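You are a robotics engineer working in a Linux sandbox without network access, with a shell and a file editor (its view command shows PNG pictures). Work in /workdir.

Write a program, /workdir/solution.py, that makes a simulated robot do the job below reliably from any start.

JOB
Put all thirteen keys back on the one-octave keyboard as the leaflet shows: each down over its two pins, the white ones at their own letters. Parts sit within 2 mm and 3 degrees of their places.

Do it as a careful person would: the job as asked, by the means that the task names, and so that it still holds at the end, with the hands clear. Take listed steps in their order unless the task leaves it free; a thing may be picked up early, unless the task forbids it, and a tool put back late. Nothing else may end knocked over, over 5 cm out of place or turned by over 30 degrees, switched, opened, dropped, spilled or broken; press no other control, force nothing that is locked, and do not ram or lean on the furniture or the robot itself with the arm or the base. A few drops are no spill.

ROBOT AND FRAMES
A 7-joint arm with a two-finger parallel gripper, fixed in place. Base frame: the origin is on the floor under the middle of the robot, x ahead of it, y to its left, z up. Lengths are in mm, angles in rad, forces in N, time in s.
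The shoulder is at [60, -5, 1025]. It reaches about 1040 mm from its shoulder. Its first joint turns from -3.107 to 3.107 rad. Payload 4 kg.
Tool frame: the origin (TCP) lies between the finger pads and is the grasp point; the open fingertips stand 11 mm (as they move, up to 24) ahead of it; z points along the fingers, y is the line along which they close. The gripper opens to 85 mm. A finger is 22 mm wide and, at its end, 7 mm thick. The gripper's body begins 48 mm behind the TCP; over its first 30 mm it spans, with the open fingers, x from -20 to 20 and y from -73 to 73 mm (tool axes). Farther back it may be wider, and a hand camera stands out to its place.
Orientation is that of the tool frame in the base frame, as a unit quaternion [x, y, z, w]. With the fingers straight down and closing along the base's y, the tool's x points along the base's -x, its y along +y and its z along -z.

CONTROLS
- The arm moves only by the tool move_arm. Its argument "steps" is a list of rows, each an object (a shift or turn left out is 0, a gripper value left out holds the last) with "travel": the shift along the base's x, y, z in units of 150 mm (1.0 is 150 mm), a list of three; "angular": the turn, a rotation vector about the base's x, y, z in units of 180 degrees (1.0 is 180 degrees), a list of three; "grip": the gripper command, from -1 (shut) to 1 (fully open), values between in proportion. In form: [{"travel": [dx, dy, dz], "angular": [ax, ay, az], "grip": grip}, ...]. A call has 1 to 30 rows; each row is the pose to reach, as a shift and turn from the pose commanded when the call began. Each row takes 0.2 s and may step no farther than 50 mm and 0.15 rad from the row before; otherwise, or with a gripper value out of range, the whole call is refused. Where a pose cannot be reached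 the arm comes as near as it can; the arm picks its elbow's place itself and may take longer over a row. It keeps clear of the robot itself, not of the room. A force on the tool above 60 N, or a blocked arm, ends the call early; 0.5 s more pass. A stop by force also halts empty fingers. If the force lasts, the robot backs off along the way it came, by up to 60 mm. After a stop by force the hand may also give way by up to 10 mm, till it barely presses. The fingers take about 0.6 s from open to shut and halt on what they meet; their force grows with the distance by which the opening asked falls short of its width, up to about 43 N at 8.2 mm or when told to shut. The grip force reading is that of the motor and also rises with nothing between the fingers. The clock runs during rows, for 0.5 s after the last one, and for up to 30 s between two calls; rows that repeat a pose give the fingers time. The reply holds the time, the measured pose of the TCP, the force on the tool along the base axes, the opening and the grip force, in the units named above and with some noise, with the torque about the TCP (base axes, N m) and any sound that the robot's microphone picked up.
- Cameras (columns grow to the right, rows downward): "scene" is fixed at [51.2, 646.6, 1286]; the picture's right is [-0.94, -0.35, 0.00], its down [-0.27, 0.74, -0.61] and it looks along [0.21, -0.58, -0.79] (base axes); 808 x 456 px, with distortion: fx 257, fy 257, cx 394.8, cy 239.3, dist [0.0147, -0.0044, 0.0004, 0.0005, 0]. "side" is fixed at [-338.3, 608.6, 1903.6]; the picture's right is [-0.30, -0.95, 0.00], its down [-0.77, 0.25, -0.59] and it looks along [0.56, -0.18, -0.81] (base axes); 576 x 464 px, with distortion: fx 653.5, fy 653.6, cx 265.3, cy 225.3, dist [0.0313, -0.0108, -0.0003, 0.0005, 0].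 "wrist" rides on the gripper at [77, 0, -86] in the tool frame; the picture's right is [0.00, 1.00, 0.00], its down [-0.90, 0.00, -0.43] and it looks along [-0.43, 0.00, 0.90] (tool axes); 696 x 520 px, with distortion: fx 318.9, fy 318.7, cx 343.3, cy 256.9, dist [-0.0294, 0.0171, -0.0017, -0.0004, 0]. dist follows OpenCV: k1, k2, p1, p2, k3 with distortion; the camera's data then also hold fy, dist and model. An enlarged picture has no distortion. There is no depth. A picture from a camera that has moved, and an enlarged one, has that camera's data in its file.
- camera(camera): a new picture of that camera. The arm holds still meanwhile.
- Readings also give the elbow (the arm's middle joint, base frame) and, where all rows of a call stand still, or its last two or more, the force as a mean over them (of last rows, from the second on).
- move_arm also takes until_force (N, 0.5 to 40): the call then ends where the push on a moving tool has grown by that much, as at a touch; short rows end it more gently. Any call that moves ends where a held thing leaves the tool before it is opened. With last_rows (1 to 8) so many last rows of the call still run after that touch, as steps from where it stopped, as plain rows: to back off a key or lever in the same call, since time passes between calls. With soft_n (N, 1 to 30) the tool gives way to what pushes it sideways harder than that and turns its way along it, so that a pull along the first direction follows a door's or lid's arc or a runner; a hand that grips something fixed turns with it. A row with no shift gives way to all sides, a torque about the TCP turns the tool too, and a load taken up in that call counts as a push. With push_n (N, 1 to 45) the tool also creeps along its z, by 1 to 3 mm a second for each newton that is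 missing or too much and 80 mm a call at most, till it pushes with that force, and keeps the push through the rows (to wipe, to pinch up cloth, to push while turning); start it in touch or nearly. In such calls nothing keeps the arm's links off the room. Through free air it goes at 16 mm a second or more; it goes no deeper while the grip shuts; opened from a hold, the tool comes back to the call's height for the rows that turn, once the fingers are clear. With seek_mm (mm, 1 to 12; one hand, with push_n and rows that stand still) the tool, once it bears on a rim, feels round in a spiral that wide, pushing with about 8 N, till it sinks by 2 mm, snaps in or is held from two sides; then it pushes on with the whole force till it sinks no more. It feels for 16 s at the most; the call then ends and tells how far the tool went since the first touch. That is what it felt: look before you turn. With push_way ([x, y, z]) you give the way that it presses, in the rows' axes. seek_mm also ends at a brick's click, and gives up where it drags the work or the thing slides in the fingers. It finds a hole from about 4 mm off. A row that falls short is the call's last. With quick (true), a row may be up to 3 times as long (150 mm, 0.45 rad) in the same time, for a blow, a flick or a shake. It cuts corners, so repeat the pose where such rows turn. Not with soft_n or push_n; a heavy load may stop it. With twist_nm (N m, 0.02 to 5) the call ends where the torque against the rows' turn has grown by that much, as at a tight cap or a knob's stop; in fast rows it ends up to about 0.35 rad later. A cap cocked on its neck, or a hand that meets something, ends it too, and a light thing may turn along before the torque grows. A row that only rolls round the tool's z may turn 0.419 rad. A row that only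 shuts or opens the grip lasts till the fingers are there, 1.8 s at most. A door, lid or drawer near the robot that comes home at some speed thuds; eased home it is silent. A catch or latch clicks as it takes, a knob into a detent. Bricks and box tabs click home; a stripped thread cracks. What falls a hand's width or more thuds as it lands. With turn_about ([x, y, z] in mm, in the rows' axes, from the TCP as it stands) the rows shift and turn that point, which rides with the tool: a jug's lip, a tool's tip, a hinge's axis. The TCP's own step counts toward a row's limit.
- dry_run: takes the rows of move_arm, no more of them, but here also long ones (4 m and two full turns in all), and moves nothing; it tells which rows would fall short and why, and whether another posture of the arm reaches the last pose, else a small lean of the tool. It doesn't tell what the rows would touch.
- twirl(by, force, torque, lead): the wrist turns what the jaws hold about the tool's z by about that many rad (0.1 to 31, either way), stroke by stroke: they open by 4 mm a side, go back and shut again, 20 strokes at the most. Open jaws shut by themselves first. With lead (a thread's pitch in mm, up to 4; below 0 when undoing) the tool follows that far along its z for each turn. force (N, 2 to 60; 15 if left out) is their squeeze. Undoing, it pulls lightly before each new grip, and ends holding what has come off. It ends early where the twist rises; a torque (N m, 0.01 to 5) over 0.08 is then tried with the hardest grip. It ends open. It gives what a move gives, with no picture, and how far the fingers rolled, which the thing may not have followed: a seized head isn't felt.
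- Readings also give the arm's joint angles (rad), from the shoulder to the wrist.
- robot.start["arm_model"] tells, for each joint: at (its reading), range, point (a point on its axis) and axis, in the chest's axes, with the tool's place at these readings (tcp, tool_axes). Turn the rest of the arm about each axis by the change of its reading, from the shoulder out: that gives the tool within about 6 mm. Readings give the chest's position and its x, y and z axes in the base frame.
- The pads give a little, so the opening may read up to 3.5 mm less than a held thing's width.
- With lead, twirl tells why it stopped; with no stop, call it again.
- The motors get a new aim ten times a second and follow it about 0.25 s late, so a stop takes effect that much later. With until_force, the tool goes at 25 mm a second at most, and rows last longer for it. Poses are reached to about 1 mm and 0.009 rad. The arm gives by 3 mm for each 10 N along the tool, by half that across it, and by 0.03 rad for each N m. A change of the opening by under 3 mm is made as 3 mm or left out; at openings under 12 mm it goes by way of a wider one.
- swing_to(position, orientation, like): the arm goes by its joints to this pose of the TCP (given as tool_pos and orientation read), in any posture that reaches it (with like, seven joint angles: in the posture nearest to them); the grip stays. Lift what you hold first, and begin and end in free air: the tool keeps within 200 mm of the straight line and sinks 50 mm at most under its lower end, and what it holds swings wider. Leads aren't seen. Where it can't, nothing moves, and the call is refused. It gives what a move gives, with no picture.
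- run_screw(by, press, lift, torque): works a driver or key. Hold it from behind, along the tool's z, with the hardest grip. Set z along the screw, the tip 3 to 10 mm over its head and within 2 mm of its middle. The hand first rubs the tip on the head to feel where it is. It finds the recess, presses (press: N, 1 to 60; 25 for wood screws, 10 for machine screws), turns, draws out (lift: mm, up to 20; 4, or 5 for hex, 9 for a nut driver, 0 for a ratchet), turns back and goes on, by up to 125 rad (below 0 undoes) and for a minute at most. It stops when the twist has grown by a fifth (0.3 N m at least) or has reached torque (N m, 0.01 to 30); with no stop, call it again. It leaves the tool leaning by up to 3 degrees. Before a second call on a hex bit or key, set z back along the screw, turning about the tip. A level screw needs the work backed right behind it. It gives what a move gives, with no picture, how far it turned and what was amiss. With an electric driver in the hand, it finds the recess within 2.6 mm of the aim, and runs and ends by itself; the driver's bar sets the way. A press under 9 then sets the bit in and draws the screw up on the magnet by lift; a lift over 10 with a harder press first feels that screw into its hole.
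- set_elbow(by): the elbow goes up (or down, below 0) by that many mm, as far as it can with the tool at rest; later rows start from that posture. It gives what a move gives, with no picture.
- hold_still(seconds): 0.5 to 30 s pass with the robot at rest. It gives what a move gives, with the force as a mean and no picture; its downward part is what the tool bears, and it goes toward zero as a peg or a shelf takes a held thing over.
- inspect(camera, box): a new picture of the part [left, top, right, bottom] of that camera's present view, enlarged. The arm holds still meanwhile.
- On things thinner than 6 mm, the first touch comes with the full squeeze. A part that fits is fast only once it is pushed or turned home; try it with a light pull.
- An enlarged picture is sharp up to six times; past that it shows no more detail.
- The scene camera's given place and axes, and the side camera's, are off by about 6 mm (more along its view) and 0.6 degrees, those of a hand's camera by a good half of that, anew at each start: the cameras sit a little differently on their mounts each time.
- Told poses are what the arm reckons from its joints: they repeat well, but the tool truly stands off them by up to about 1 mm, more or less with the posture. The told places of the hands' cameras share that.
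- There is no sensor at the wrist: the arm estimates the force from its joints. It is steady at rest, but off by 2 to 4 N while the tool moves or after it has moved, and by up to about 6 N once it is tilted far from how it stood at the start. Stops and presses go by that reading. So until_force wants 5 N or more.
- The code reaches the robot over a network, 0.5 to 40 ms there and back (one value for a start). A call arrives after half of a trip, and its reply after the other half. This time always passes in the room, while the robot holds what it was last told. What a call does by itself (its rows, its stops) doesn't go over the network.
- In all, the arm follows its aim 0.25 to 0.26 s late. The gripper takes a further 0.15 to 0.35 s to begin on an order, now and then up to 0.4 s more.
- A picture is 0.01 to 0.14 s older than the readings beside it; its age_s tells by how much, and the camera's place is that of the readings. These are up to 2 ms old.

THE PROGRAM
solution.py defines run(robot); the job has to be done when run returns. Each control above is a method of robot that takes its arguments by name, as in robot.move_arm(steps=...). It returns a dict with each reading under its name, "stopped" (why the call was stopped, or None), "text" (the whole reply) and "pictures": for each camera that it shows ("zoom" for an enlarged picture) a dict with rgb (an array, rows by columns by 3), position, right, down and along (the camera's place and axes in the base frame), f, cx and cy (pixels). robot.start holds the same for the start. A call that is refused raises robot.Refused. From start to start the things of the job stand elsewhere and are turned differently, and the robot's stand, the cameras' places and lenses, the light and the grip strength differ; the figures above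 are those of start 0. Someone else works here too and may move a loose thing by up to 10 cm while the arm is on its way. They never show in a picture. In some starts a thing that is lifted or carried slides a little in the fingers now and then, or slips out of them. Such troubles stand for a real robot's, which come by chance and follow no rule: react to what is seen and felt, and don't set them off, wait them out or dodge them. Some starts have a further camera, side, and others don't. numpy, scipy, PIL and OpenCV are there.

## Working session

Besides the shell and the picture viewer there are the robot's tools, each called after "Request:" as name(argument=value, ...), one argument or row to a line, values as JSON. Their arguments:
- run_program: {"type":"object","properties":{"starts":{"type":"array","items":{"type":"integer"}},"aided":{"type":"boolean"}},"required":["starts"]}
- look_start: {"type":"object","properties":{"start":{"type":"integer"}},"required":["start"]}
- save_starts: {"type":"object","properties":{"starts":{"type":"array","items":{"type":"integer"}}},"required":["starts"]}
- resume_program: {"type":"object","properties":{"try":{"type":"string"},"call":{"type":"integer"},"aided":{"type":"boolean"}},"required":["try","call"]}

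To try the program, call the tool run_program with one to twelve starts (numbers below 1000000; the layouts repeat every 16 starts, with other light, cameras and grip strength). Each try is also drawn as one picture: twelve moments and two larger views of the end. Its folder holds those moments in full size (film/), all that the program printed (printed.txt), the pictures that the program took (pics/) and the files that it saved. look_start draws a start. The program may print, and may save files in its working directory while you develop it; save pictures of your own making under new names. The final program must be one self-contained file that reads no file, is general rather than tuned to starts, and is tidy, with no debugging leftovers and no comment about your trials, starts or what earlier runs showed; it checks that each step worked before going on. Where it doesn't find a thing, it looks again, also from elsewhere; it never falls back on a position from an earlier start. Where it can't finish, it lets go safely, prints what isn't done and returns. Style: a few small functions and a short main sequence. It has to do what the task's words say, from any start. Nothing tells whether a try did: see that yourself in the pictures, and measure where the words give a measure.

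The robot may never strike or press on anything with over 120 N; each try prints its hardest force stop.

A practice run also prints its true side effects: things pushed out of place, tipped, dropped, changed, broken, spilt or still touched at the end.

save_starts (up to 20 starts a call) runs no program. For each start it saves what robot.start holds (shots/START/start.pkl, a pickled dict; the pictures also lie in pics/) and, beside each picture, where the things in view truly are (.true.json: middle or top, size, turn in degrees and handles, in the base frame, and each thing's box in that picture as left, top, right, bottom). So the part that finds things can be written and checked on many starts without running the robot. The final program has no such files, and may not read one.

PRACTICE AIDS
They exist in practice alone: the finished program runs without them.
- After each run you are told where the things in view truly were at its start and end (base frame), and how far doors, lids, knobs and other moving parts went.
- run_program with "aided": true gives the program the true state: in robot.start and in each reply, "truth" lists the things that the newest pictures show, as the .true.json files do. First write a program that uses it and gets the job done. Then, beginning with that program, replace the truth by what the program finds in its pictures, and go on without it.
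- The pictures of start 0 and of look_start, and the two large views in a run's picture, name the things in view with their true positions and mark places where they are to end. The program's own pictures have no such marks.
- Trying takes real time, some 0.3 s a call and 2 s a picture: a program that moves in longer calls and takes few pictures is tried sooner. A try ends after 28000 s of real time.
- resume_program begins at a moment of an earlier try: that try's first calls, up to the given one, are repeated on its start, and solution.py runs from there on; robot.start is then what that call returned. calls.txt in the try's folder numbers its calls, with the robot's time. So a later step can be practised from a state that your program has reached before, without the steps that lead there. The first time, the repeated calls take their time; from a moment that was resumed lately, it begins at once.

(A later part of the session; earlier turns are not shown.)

View /workdir/pics/s.png

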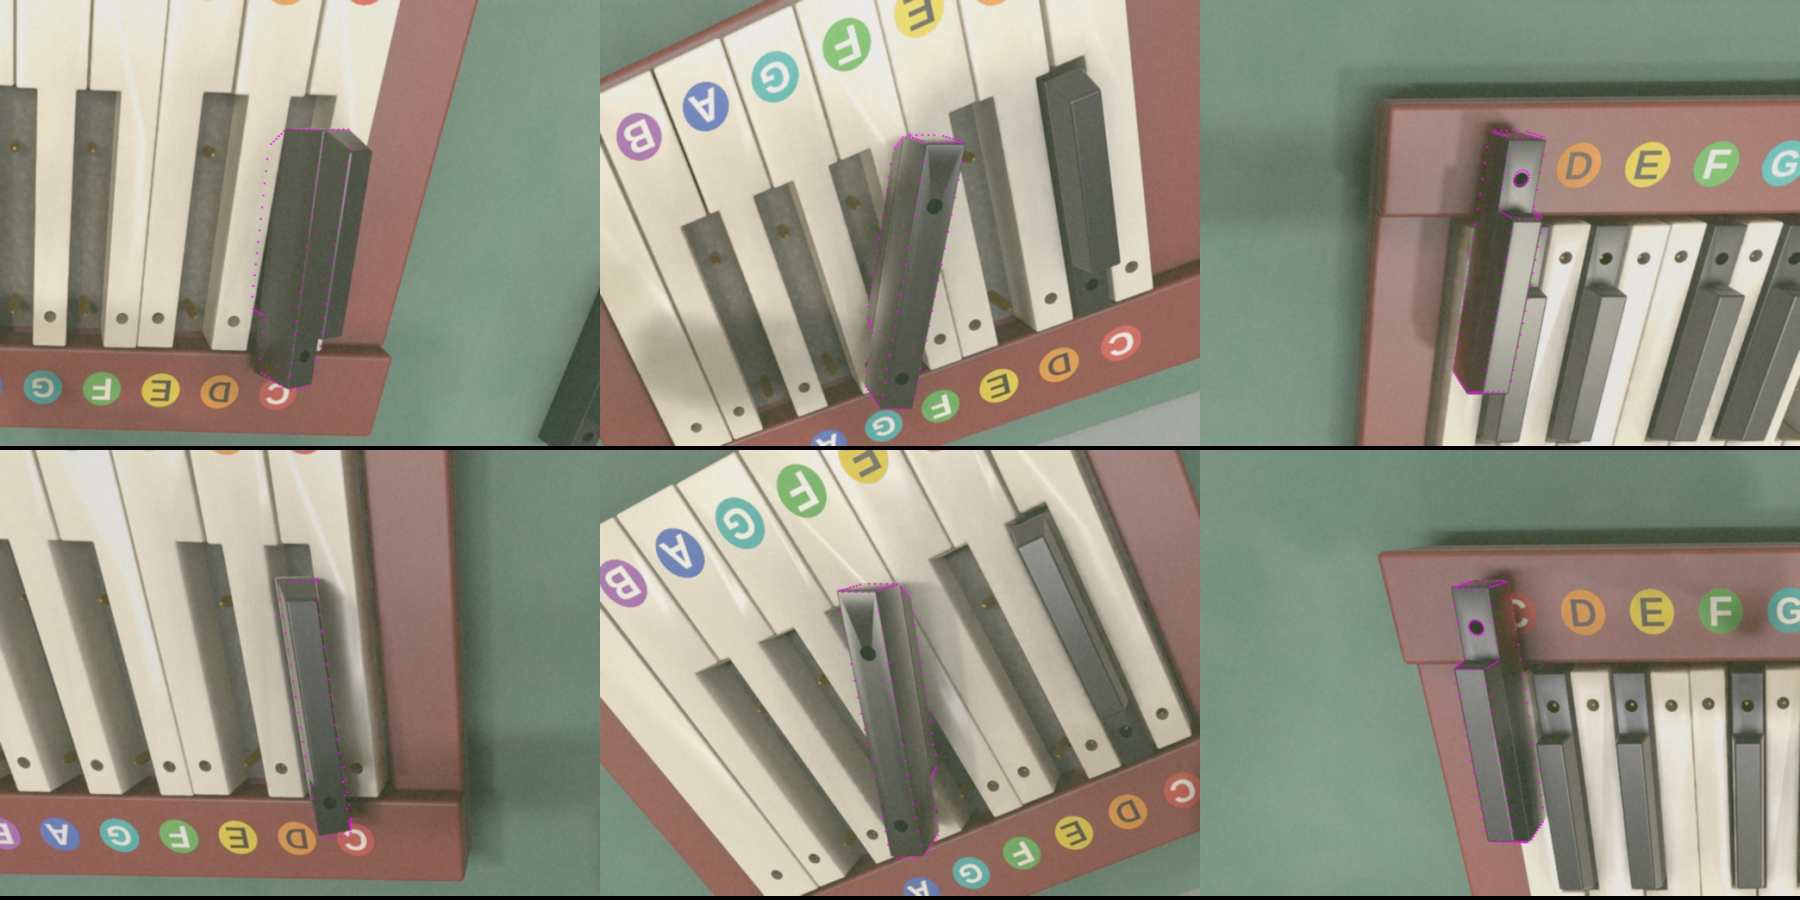

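```bash
cd /workdir; cat build.sh; wc -l src/*; cat src/a_parts.py src/b_vision.py
```

```text
#!/bin/bash
# build.sh final | build.sh DROPS
cd /workdir
if [ "$1" = final ]; then cat src/[a-e]_*.py > solution.py; else (cat src/[a-e]_*.py dev/rec.py; echo "DROPS=$1"; cat dev/trace.py $2) > solution.py; fi
python3 -B -c "import solution" && wc -l solution.py
  267 src/a_parts.py
  293 src/b_vision.py
  161 src/c_arm.py
  266 src/d_bench.py
  269 src/e_job.py
 1256 total
"""Puts the thirteen keys back on the one-octave keyboard, in the leaflet's order.

Parts are located by fitting their edges to the hand camera's pictures.
Poses are 4 x 4 matrices; lengths are in mm and angles in rad.
"""
from contextlib import suppress
from dataclasses import dataclass
from functools import lru_cache, partial
from itertools import compress, product
from statistics import median_low

import cv2
import numpy as np
from numpy.linalg import inv, norm
from scipy.optimize import least_squares
from scipy.spatial import ConvexHull
from scipy.spatial.transform import Rotation

X, Y, Z = np.eye(3)


# ---------------------------------------------------------------- poses

def pose(shift=(0, 0, 0), turn=(0, 0, 0)):
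    """A pose from a shift and a rotation vector, or a stack of poses from lists of them."""
    out = np.zeros((*np.shape(turn)[:-1], 4, 4))
    out[..., :3, :3], out[..., :3, 3], out[..., 3, 3] = Rotation.from_rotvec(turn).as_matrix(), shift, 1
    return out


def turn_about(point, turn):
    return pose(point, turn) @ pose(-point)


def apply(at, points):
    return np.asarray(points) @ at[:3, :3].T + at[:3, 3]


def apply_each(poses, points):
    return points @ poses[:, :3, :3].swapaxes(1, 2) + poses[:, None, :3, 3]


def offset(a, b):
    """The shift and turn from pose a to pose b, in a's axes."""
    step = inv(a) @ b
    return np.r_[step[:3, 3], Rotation.from_matrix(step[:3, :3]).as_rotvec()]


def unit(v):
    return v / np.maximum(norm(v, axis=-1, keepdims=True), 1e-9)


def wrap(angle):
    return (angle + np.pi) % (2 * np.pi) - np.pi


def bearing(v):
    return np.arctan2(v[..., 1], v[..., 0])


def levelled(at, height):
    return pose((*at[:2, 3], height), (bearing(at[:3, 1]) - np.pi / 2) * Z)


def swing(a, b):
    """The shortest turn from direction a to direction b."""
    axis = np.cross(a, b)
    return unit(axis) * np.arctan2(norm(axis), a @ b)


# ---------------------------------------------------------------- the parts' shapes

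# The chassis frame: origin under its middle, x from low to high notes, y toward the letters.
BED = 20.0
NOTES = ("C", "C#", "D", "D#", "E", "F", "F#", "G", "G#", "A", "A#", "B", "high C")
WHITES = [note for note in NOTES if "#" not in note]
BLACKS = [note for note in NOTES if "#" in note]
TAIL_X = dict(zip(NOTES, (-86.75, -72.75, -58.75, -44.75, -30.75, -16.82, -3.38,
                          10.06, 23.5, 36.94, 50.38, 63.82, 82.25)))
HEAD_X = dict(zip(WHITES, (np.arange(8) - 3.5) * 23.5))
TAIL_WIDTH = dict(zip(WHITES, (13.3, 13.3, 13.3, 12.15, 12.15, 12.15, 12.15, 22.3)))
PIN_TIPS = [*((x, 40, 36) for x in TAIL_X.values()), *((x, -63, 30.5) for x in HEAD_X.values()),
            *((TAIL_X[note], -18, 30.5) for note in BLACKS)]
LETTER_HUE = dict(zip(WHITES, (0, 24, 52, 118, 182, 224, 282, 0)))

# A point on an edge: its direction, the normals and tones of the faces to its left and right,
# and, for the outline of a pin, the pin's radius.
EDGE = np.dtype([("at", float, 3), ("along", float, 3), ("faces", float, (2, 3)),
                 ("tones", float, 2), ("radius", float)])


@dataclass(eq=False)
class Shape:
    edges: np.ndarray
    solids: list  # convex pieces, as the planes that bound them


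def solid(points):
    return np.unique(ConvexHull(np.array(list(points))).equations.round(6), axis=0)


def block(xs, ys, zs):
    return solid(product(xs, ys, zs))


def moved(solids, at):
    back = inv(at)
    return [planes @ back for planes in solids]


def joined(parts):
    """One shape out of several, each given with its pose."""
    edges, solids = [], []
    for shape, at in parts:
        part, turn = shape.edges.copy(), at[:3, :3].T
        part["at"], part["along"], part["faces"] = apply(at, part["at"]), part["along"] @ turn, part["faces"] @ turn
        edges.append(part)
        solids += moved(shape.solids, at)
    return Shape(np.concatenate(edges), solids)


def distances(points, solids):
    """For each point, a lower bound on its distance from the nearest solid; below 0 inside one."""
    return np.min([(points @ planes[:, :3].T + planes[:, 3]).max(axis=-1) for planes in solids], axis=0, initial=np.inf)


def line(a, b, faces, tones, radius=0.0):
    a, b = np.array(a, float), np.array(b, float)
    count = int(1.8 * np.sqrt(max(norm(b - a) - 1.5, 0)))
    return np.array([(a + (b - a) * (i + 1) / (count + 1), unit(b - a), faces, tones, radius)
                     for i in range(count)], EDGE)


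def ring(centre, radius, tones, count, slants=(0, 0)):
    """A level circle; slants are the angles by which the faces inside and outside it lean outward."""
    spokes = [np.cos(a) * X + np.sin(a) * Y for a in np.arange(count) * 2 * np.pi / count]
    return np.array([(centre + radius * s, np.cross(Z, s), [np.cos(a) * Z + np.sin(a) * s for a in slants], tones, 0)
                     for s in spokes], EDGE)


def pin(x, y, top):
    foot, shoulder, dull = (x, y, BED), (x, y, top - 4), (-2, -2)
    return np.concatenate([line(foot, shoulder, (Z, Z), (0, -2), -1.96), line(foot, shoulder, (Z, Z), (-2, 0), 1.96),
                           ring(foot, 1.96, dull, 8, (np.pi / 2, np.pi)), ring(shoulder, 1.96, dull, 8, (1.2, np.pi / 2)),
                           ring((x, y, top), 0.5, dull, 8, (0, 1.2))])


def prism(foot, top, tone):
    """The edges between two level outlines that run anticlockwise."""
    count = len(foot)
    walls = [unit(np.cross(foot[(i + 1) % count] - foot[i], top[i] - foot[i])) for i in range(count)]
    edges = []
    for i, wall in enumerate(walls):
        j = (i + 1) % count
        edges += [line(top[i], top[j], (Z, wall), tone), line(foot[i], foot[j], (wall, -Z), tone)]
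        if wall.any() and walls[i - 1].any():
            edges.append(line(foot[i], top[i], (walls[i - 1], wall), tone))
    return np.concatenate(edges)


def oblong(x0, x1, y0, y1, z):
    return np.array([(x0, y0, z), (x1, y0, z), (x1, y1, z), (x0, y1, z)], float)


def chassis_shapes():
    """The chassis by its rounded outline, and by its sharp marks: letter discs and pins."""
    frame = [(-124.5, 124.5, 54.5, 91.5, 33.5), (-124.5, -96, -91.5, 54, 23.5), (96, 124.5, -91.5, 54, 23.5)]
    solids = [block(b[:2], b[2:4], (0, b[4])) for b in frame] + [block((-96, 96), (-90, 55), (0, BED))]
    outline = [prism(oblong(*b[:4], 0), oblong(*b), 0) for b in frame]
    marks = [ring((x, 72, 34.6), 7.5, (1, 0), 24) for x in HEAD_X.values()]
    marks += [pin(*tip) for tip in PIN_TIPS]
    return Shape(np.concatenate(outline), solids), Shape(np.concatenate(marks), solids)


def white_shape(note):
    head, tail, top = HEAD_X[note] - TAIL_X[note], TAIL_WIDTH[note] / 2, 8.9
    left, right = head - 11.15, head + 11.15
    plan = np.array([(left, -69.9), (right, -69.9), (right, -20), (tail, -20),
                     (tail, 69.9), (-tail, 69.9), (-tail, -20), (left, -20)]).round(1)
    edges = [prism(np.c_[plan, [-top] * 8], np.c_[plan, [top] * 8], 1),
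             ring((head, -53, 9.25), 7.5, (0, 1), 24), ring((0, 58.05, top), 2.27, (0, 1), 16)]
    return Shape(np.concatenate(edges), [block((left, right), (-69.9, -20), (-top, top)),
                                         block((-tail, tail), (-69.9, 69.9), (-top, top))])


def black_shape():
    foot, waist = oblong(-5.6, 5.6, -43.9, 43.9, -14.9), oblong(-5.6, 5.6, -43.9, 43.9, 3.9)
    cap, crown = oblong(-5.6, 5.6, -43.9, 22, 3.9), oblong(-4.6, 4.6, -37.7, 21.6, 14.9)
    upper = prism(cap, crown, -1)
    edges = [prism(foot, waist, -1), upper[upper["at"][:, 2] > 4], ring((0, 32, 3.9), 2.3, (-2, -1), 16)]
    edges = np.concatenate(edges)
    seam = (abs(edges["at"][:, 2] - 3.9) < 0.01) & (abs(edges["at"][:, 1] + 11) < 32.8)
    return Shape(edges[~seam], [solid([*foot, *waist]), solid([*(cap - Z), *crown])])


def fingertip_shape():
    """The open fingers' tips in the tool frame, as the hand camera sees them."""
    edges = []
    for side in (1, -1):
        corners = [(11, 49, 11), (11, 43, 11)], [(8, 42.5, 11), (-8, 42.5, 11)], [(-11, 42.5, 8), (-11, 42.5, -20)]
        edges += [line(*(np.array(ends) * (1, side, 1) + (0.55, -0.1, -0.5))[::side], (-Z, -Z), (-1, 0)) for ends in corners]
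    return Shape(np.concatenate(edges), [])


def tip_ahead(opening):
    """How far the fingertips stand ahead of the TCP; they swing on an arc."""
    return np.sqrt(57.0 ** 2 - (opening / 2 - 6) ** 2) - 32.8


def gripper_solids(opening):
    tip, pad = tip_ahead(opening), opening / 2
    solids = [block((-20, 20), (-75, 75), (-80, -50))]
    for side in (1, -1):
        solids.append(block((-12, 12.5), (side * (pad - 0.6), side * (pad + 15)), (tip - 39, tip + 1)))
        solids.append(block((-19, 19), (side * (pad + 1), side * 75), (-80, tip - 46)))
        solids.append(block((-13, 13), (side * (pad + 1), side * (pad + 25)), (tip - 50, tip - 30)))
    return solids


def hand_points(opening):
    """Points on the fingers, the gripper's body and the camera, in the tool frame."""
    pads = product(np.linspace(-11, 11, 7), (0, 3.5, 7), (0, 5, 10, 20, 30, 40))
    ribs = product(np.linspace(-7.5, 7.5, 5), (10, 12.6), (4, 10, 20, 30, 40))
    fingers = [(x, side * (opening / 2 + out), tip_ahead(opening) - back) for x, out, back in (*pads, *ribs) for side in (1, -1)]
    return np.array([*fingers, *product((-20, 20), np.linspace(-73, 73, 9), [-48]),
                     *product((-40, 60, 100), np.linspace(-45, 45, 5), [-78])])


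OUTLINE, MARKS = chassis_shapes()
PINS = [block((x - 2, x + 2), (y - 2, y + 2), (BED, top)) for x, y, top in PIN_TIPS]
FINGERTIPS = fingertip_shape()
BLACK_KEY = black_shape()
SHAPE = {note: white_shape(note) if note in WHITES else BLACK_KEY for note in NOTES}
# A key's frame lies in the middle of its shank; HALF is half the shank's size.
HALF = {note: np.array((TAIL_WIDTH[note] / 2, 70, 9) if note in WHITES else (5.75, 44, 15)) for note in NOTES}
SPINE = {note: np.outer((-0.8, 0, 0.8), HALF[note] * Y) for note in NOTES}
SEAT = {note: pose((TAIL_X[note], 52 - HALF[note][1], BED + HALF[note][2])) for note in NOTES}


@lru_cache
def keyboard_shape(*notes):
    """The chassis' marks together with the keys of those notes, in their seats."""
    return joined([(MARKS, pose()), *((SHAPE[note], SEAT[note]) for note in notes)])


@dataclass(eq=False)
class Key:
    """A key, and how well its last picture bears its pose out. Any black key does for any black note."""
    note: str
    at: np.ndarray
    score: float = 0.0
    view: object = None

    @property
    def points(self):
        return apply(self.at, SHAPE[self.note].edges["at"])

    @property
    def solids(self):
        return moved(SHAPE[self.note].solids, self.at)

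    @property
    def stands(self):
        return abs(self.at[2, 1]) > 0.85

    def seen_from(self, frame):
        return Key(self.note, inv(frame) @ self.at, self.score)


# ---------------------------------------------------------------- seeing

CHANCE = np.random.default_rng(0)
# The freedom of a fit: how far a pose may be off along and about its own axes.
LEVEL = (20, 20, 20, 0.003, 0.003, 0.1)
FLAT = (8, 8, 0.15, 0.001, 0.001, 0.1)
TUMBLED = (8, 8, 8, 0.14, 0.5, 0.14)
WAYS = 12  # how many directions of edges a rough search tells apart
GRAZING = 0.12  # glossy faces seen more flatly than this only mirror their background


class View:
    """A picture without distortion, with its camera's pose and the solids that block its sight."""

    def __init__(self, picture, at=None, blinds=()):
        self.f, self.centre = picture["f"], np.array([picture["cx"], picture["cy"]])
        self.lens = np.array([[self.f, 0, picture["cx"]], [0, self.f, picture["cy"]], [0, 0, 1]])
        rgb = np.ascontiguousarray(picture["rgb"])
        if picture.get("dist") is not None:
            rgb = cv2.undistort(rgb, self.lens, np.array(picture["dist"], float))
        self.rgb = cv2.GaussianBlur(rgb.astype(np.float32), (0, 0), 0.7)
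        self.size = np.array(rgb.shape[1::-1])
        axes = Rotation.from_matrix(np.c_[picture["right"], picture["down"], picture["along"]])
        self.at = pose(picture["position"], axes.as_rotvec()) if at is None else at
        self.blinds = list(blinds)

    def scale(self, at):
        return self.f / norm(self.at[:3, 3] - at[:3, 3])

    def pixels(self, points):
        seen = apply(inv(self.at), points)
        return seen[..., :2] / np.maximum(seen[..., 2:], 1) * self.f + self.centre

    def shows(self, points, solids=()):
        pixels = self.pixels(points)
        shown = ((pixels > 4) & (pixels < self.size - 5)).all(axis=1)
        for planes in [*self.blinds, *solids]:
            height = points @ planes[:, :3].T + planes[:, 3] + 0.2
            climb = (self.at[:3, 3] - points) @ planes[:, :3].T + 1e-9
            crossing = -height / climb
            shown &= np.where(climb < 0, crossing, 0).max(axis=1) >= np.where(climb > 0, crossing, 1).min(axis=1)
        return shown

    def colours(self, pixels, quality=cv2.INTER_CUBIC):
        return cv2.remap(self.rgb, pixels.astype(np.float32), None, quality, borderMode=cv2.BORDER_REPLICATE)


def edges_in_sight(view, shape, at, solids):
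    """The edge points that the view shows, with their normals in the picture, the change in
    lightness to be expected along these, and how far they move along them with the pose."""
    edges, eye = shape.edges, apply(inv(at), view.at[:3, 3])
    sight = unit(eye - edges["at"])
    right = np.cross(edges["along"], sight)
    points = edges["at"] + unit(right) * edges["radius"][:, None]
    facing = (edges["faces"] * sight[:, None]).sum(axis=2) > GRAZING
    light = facing * (edges["tones"] + 0.5 * (edges["faces"] @ at[2, :3]) * (edges["tones"] != 0))
    dull_crease = facing.all(axis=1) & (edges["tones"] < -1).all(axis=1)
    used = facing.any(axis=1) & ~dull_crease & (norm(right, axis=1) > 0.45)
    used &= view.shows(apply(at, points), [*moved(shape.solids, at), *solids])
    points, rises = points[used], np.round(2 * (light[used, 1] - light[used, 0]))
    pixels = view.pixels(apply(at, points))
    flow = np.stack([view.pixels(apply(at, points + 0.01 * axis)) - pixels for axis in (X, Y, Z)], axis=2) / 0.01
    normals = unit(np.einsum("nij,nj->ni", flow, edges["along"][used]))[:, ::-1] * (-1, 1)
    pull = np.einsum("ni,nij->nj", normals, flow)
    return points, normals, rises, np.c_[pull, np.cross(points, pull)]


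def nearest_steps(view, pixels, normals, rises, span):
    """How far along each normal the likeliest step in colour lies, and how clear it is from 0 to 1."""
    ticks = np.arange(-np.ceil(span) - 1, np.ceil(span) + 1.1, 0.5)
    across = pixels[:, None] + ticks[:, None] * normals[:, None]
    aside = (normals[:, ::-1] * (1.5, -1.5))[:, None]
    profile = sum(view.colours(across + k * aside) for k in (-1, 0, 1)) / 3
    slope = profile[:, 2:] - profile[:, :-2]
    steep = norm(slope, axis=2)
    before, here, after = steep[:, :-2], steep[:, 1:-1], steep[:, 2:]
    contrast = here * ((here >= before) & (here > after)) / (norm(profile[:, 2:-2], axis=2) + 40)
    expected = np.where(slope[:, 1:-1].sum(axis=2) * rises[:, None] < 0, 0.25, 1)
    best = np.arange(len(pixels)), (contrast * expected * np.exp(-(ticks[2:-2] / span) ** 2)).argmax(axis=1)
    fine = 0.25 * (before - after)[best] / np.minimum((before - 2 * here + after)[best], -1e-6)
    return ticks[2:-2][best[1]] + fine.clip(-0.5, 0.5), ((contrast[best] - 0.015) / 0.03).clip(0, 1)


def match_edges(view, shape, at, span, solids):
    points, normals, rises, slopes = edges_in_sight(view, shape, at, solids)
    if not len(points):
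        return rises, rises, slopes
    return *nearest_steps(view, view.pixels(apply(at, points)), normals, rises, span), slopes


def fit(views, shape, guess, error, freedom, solids=()):
    """Refines a pose that is up to error mm off.

    Returns the pose and the share of the edges in sight that most of the pictures bear out.
    """
    at, stiffness = guess, 1 / np.square(freedom)
    scales = [view.scale(guess) for view in views]
    for reach in error * np.array([1, 1, 0.6, 0.35, 0.2, 0.1, 0]):
        spans = [max(reach * scale, 2.5) for scale in scales]
        matches = [match_edges(view, shape, at, span, solids) for view, span in zip(views, spans)]
        misses, weights, slopes = map(np.concatenate, zip(*matches))
        counts = [len(match[0]) for match in matches]
        if min(counts) < 25:
            return guess, 0.0
        step, drift = np.zeros(6), offset(guess, at)
        for slack in max(spans) * np.array([1, 0.5, 0.25, 0.15, 0.15]):
            trust = weights / (slack ** 2 + (misses - slopes @ step) ** 2) / 4
            step = np.linalg.solve((slopes.T * trust) @ slopes + np.diag(stiffness),
                                   (slopes.T * trust) @ misses - stiffness * drift)
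        at = at @ pose(step[:3], step[3:])
    support = weights * (abs(misses - slopes @ step) < max(0.7, 0.45 * max(scales)))
    return at, median_low(part.mean() for part in np.split(support, np.cumsum(counts)[:-1]))


def slide_onto(view, shape, guess, solids=()):
    """Of many level shifts and turns of the guess, the one that puts most edges on steps in colour."""
    points, normals, rises, _ = (part[::2] for part in edges_in_sight(view, shape, guess, solids))
    if len(points) < 12:
        return guess
    shifts = np.array(list(product(np.linspace(-12, 12, 11), np.linspace(-12, 12, 11), [0])))
    turned = [turn_about(guess[:3, 3], turn * Z) @ guess for turn in np.linspace(-0.18, 0.18, 9)]
    pixels = view.pixels(np.concatenate([apply(at, points) + shifts[:, None] for at in turned]))
    left, right = (view.colours(pixels + side * view.scale(guess) * normals, cv2.INTER_LINEAR) for side in (-1.6, 1.6))
    step = (right - left) / (right + left + 40)
    support = np.tanh(2 * abs(step).sum(axis=2)) * (step.sum(axis=2) * rises >= 0)
    turn, shift = divmod(support.mean(axis=1).argmax(), len(shifts))
    return pose(shifts[shift]) @ turned[turn]


def best_spots(view, feature, height, inside, outside, cell, turns, count):
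    """Level poses at which a feature is high in the inside boxes and low in the outside ones.

    Boxes are (x, y, width, length) on the plane at that height. Returns (contrast, pose), best first.
    """
    eye, look = view.at[:3, 3], view.at[:3, :3] @ inv(view.lens) @ (*view.size / 2, 1)
    half = int(min(1.15 * view.size[0] / 2 / view.f * (eye[2] - height), 900) / cell)
    middle = eye + look * (height - eye[2]) / min(look[2], -0.5)
    grid = np.array([[cell, 0, -half * cell], [0, cell, -half * cell], [0, 0, 0], [0, 0, 1]])
    found = []
    for turn in turns:
        plane = pose((*middle[:2], height), turn * Z)
        plan = cv2.warpPerspective(feature, view.lens @ (inv(view.at) @ plane @ grid)[:3], (2 * half, 2 * half),
                                   flags=cv2.INTER_LINEAR | cv2.WARP_INVERSE_MAP, borderMode=cv2.BORDER_REPLICATE)
        high, low = ([np.roll(cv2.blur(plan, (int(w / cell) | 1, int(l / cell) | 1)),
                              (-round(y / cell), -round(x / cell)), (0, 1)) for x, y, w, l in boxes]
                     for boxes in (inside, outside))
        contrast = 0.7 * (np.min(high, 0) - np.max(low, 0)) + 0.3 * (np.mean(high, 0) - np.mean(low, 0))
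        rows, columns = np.nonzero((contrast == cv2.dilate(contrast, np.ones((9, 9)))) & (contrast > 0.05))
        points = apply(plane, np.c_[columns - half, rows - half, 0 * rows] * cell)
        shown = view.shows(points)
        found += [(value, point, turn) for value, point in zip(contrast[rows, columns][shown], points[shown])]
    spots = []
    for value, point, turn in sorted(found, key=lambda spot: -spot[0]):
        if len(spots) < count and all(norm(point - at[:3, 3]) > 25 for _, at in spots):
            spots.append((value, pose(point, turn * Z)))
    return spots


def spot_chassis(view, heights):
    """The best match for the chassis' red frame, as (contrast, rough pose)."""
    red, green, blue = np.log(view.rgb + 10).transpose(2, 0, 1)
    redness = (2.5 * (red - green - abs(green - blue))).clip(0, 1)
    inside = [(-110, -20, 22, 135), (110, -20, 22, 135), (-70, 73, 105, 32), (70, 73, 105, 32)]
    outside = [(0, -25, 165, 120), (-142, 0, 20, 180), (142, 0, 20, 180), (0, 112, 240, 20), (0, -108, 240, 20)]
    spots = [spot for height in heights if height < view.at[2, 3] - 150
             for spot in best_spots(view, redness, height + 25, inside, outside, 7, np.arange(48) * np.pi / 24, 1)]
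    contrast, at = max(spots, key=lambda spot: spot[0], default=(0, np.eye(4)))
    return contrast, at @ pose(-25 * Z)


def spot_keys(view, note, height):
    """Rough poses of bars of that key's size that are light, for a white key, or dark and without colour."""
    least, most, long = view.rgb.min(axis=2), view.rgb.max(axis=2), HALF[note][1]
    colour = np.log(least + most + 20) if note in WHITES else -np.log(3 * most - 2 * least + 20)
    inside = [(0, y * long, 9, 0.38 * long) for y in np.linspace(-0.76, 0.76, 5)]
    outside = [(x, 0, 6, 1.8 * long) for x in (-24, 24)] + [(0, y, 12, 6) for y in (-long - 12, long + 12)]
    return [at for _, at in best_spots(view, colour, height, inside, outside, 2, np.arange(36) * np.pi / 36, 25)]


def wrong_letter(view, note, at):
    """From 0 to 1: how far the colour of a white key's letter disc is from that note's; half if it faces away."""
    if unit(view.at[:3, 3] - at[:3, 3]) @ at[:3, 2] < 0.4:
        return 0.5
    spots = apply(at, ring((HEAD_X[note] - TAIL_X[note], -53, 9.25), 6.2, (0, 0), 16)["at"])
    spots = spots[view.shows(spots, moved(SHAPE[note].solids, at))]
    if len(spots) < 8:
        return 0.0
    colour = np.median(view.colours(view.pixels(spots)[None]), axis=1, keepdims=True) / 255
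    hue, saturation, _ = cv2.cvtColor(colour, cv2.COLOR_RGB2HSV)[0, 0]
    return 1.0 if saturation < 0.15 else min(abs(wrap(np.radians(hue - LETTER_HUE[note]))), 1.0)


def seen_through(key, shape, at):
    """The share of a shape's edges that a key ought to hide, but that its picture shows all the same."""
    view, points, scale = key.view, apply(at, shape.edges["at"]), key.view.scale(key.at)
    behind = view.shows(points) & ~view.shows(points, [planes + (0, 0, 0, 1.2) for planes in key.solids])
    misses, weights, _ = match_edges(view, Shape(shape.edges[behind], shape.solids), at, max(scale, 2.5), [])
    return np.sum(weights * (abs(misses) < max(0.6 * scale, 0.7))) / (len(misses) + 3)


def fit_key(views, guess, error, freedom, solids=()):
    at, score = fit(views, SHAPE[guess.note], guess.at, error, freedom, solids)
    if guess.note in WHITES:
        score -= 0.25 * wrong_letter(views[-1], guess.note, at)
    return Key(guess.note, at, score, views[-1])


def ranked(keys):
    return sorted(keys, key=lambda key: -key.score)


def best(keys, margin=0.0):
    """The first of the keys that fits as well as any, give or take the margin."""
    keys = list(keys)
    return next(key for key in keys if key.score >= ranked(keys)[0].score - margin)


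def strokes(view, points, ahead):
    """The pixels of these points, and the ways that lead from them to the points ahead."""
    pixels = view.pixels(points)
    return pixels, bearing(view.pixels(ahead) - pixels)


def cells(view, pixels, ways):
    columns, rows = np.moveaxis((pixels + 0.5).clip(0, view.size - 1).astype(int), -1, 0)
    return np.rint(ways * WAYS / np.pi).astype(int) % WAYS, rows, columns


def gap_maps(view, pixels, ways):
    """For each way and pixel, the distance to the nearest of these strokes that runs about that way."""
    maps = np.ones((WAYS, *view.size[::-1]), np.uint8)
    for lean in (-0.5, 0.5):
        maps[cells(view, pixels, ways + lean * np.pi / WAYS)] = 0
    return np.array([cv2.distanceTransform(one, cv2.DIST_L2, 3) for one in maps]).clip(max=99)


def strange_edges(view, known):
    """Gap maps of the edges in a picture that belong neither to the gripper nor to a known shape."""
    dx, dy = (cv2.Sobel(125 * np.log(view.rgb + 25), -1, *order) for order in ((1, 0), (0, 1)))
    rows, columns = np.nonzero(cv2.Canny(np.int16(dx), np.int16(dy), 30, 70, L2gradient=True))
    pixels, ways = np.c_[columns, rows], np.angle(np.square(1j * dx - dy)[rows, columns].sum(axis=1)) / 2
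    edges = known.edges[view.shows(known.edges["at"], known.solids)]
    points = edges["at"] + np.arange(-5, 5.5, 0.5)[:, None, None] * edges["along"]
    strange = gap_maps(view, *strokes(view, points[:-1], points[1:]))[cells(view, pixels, ways)] > view.f / 140
    strange &= view.shows(apply(view.at, np.c_[pixels - view.centre, 0 * rows + view.f]))
    return gap_maps(view, pixels[strange], ways[strange])


def edge_support(view, gaps, note, poses, blur):
    """For many poses of a key at once, the share of its edges that lie within about blur mm of a stroke."""
    edges = SHAPE[note].edges[::2 * blur]
    points, ahead = (apply_each(poses, edges["at"] + step * edges["along"]) for step in (0, 1))
    eyes = apply_each(inv(poses), view.at[None, :3, 3])
    facing = (np.inner(eyes[:, 0], edges["faces"]) > (edges["faces"] * edges["at"][:, None]).sum(axis=2) + 20).any(axis=2)
    misses = gaps[cells(view, *strokes(view, points, ahead))] * norm(eyes, axis=2) / (view.f * blur)
    return (facing / (1 + misses ** 2)).sum(axis=1) / (facing.sum(axis=1) + 3)


def scattered(note, spot, spread, solids):
    """Very many chance poses of a key round a spot, lying or standing near enough to the solids to rest on them."""
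    draws = CHANCE.uniform(-1, 1, (120000, 6))
    shifts, angles = (draws[:, :3] + Z) * (spread, spread, 32), draws[:, 3:] ** (1, 3, 1) * (np.pi, 0.6, np.pi)
    shifts[::20, 2], angles[::20, 1] = HALF[note][1], np.pi / 2
    poses = spot @ pose(shifts, Rotation.from_euler("ZXY", angles).as_rotvec())
    return poses[abs(distances(apply_each(poses, SPINE[note]), solids).min(axis=1) - 12) < 11]


def sift(poses, merit):
    """Narrows many poses down to a few of high merit, trying chance steps and turns on those that are left."""
    merits = merit(poses, 3)
    for count, blur, rounds in ((4000, 3, 12), (1000, 2, 40), (250, 1, 100)):
        poses = poses[merits.argsort()[-count:]]
        merits = merit(poses, blur)
        for _ in range(rounds):
            steps = CHANCE.normal(0, (1, 4, 1, 0.03, 0.2, 0.03), (count, 6)) * CHANCE.uniform(0, blur, (count, 1))
            steps[:, 4] += np.pi / 2 * CHANCE.integers(-4, 4, count).clip(0)
            varied = poses @ pose(steps[:, :3], steps[:, 3:]) @ pose(turn=np.outer(CHANCE.random(count) < 0.2, np.pi * Z))
            values = merit(varied, blur)
            poses[values > merits], merits = varied[values > merits], np.maximum(values, merits)
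    return poses[merits.argsort()[-30:]]


def hunt(measure, guesses):
    """Fits a key from each guess, and then from chance variations and half turns of the best fits."""
    keys = [measure(guess, 4) for guess in guesses]
    for count in (8, 4, 2, 1):
        keys = ranked(keys)[:count]
        varied = [key.at @ pose(*np.split(CHANCE.normal(0, TUMBLED) / 2, 2)) for key in keys * (16 // count)]
        varied += [keys[0].at @ pose(turn=np.pi * axis) for axis in (X, Y, Z)]
        keys += [measure(Key(keys[0].note, at), 2.5) for at in varied]
    return best(keys)
```

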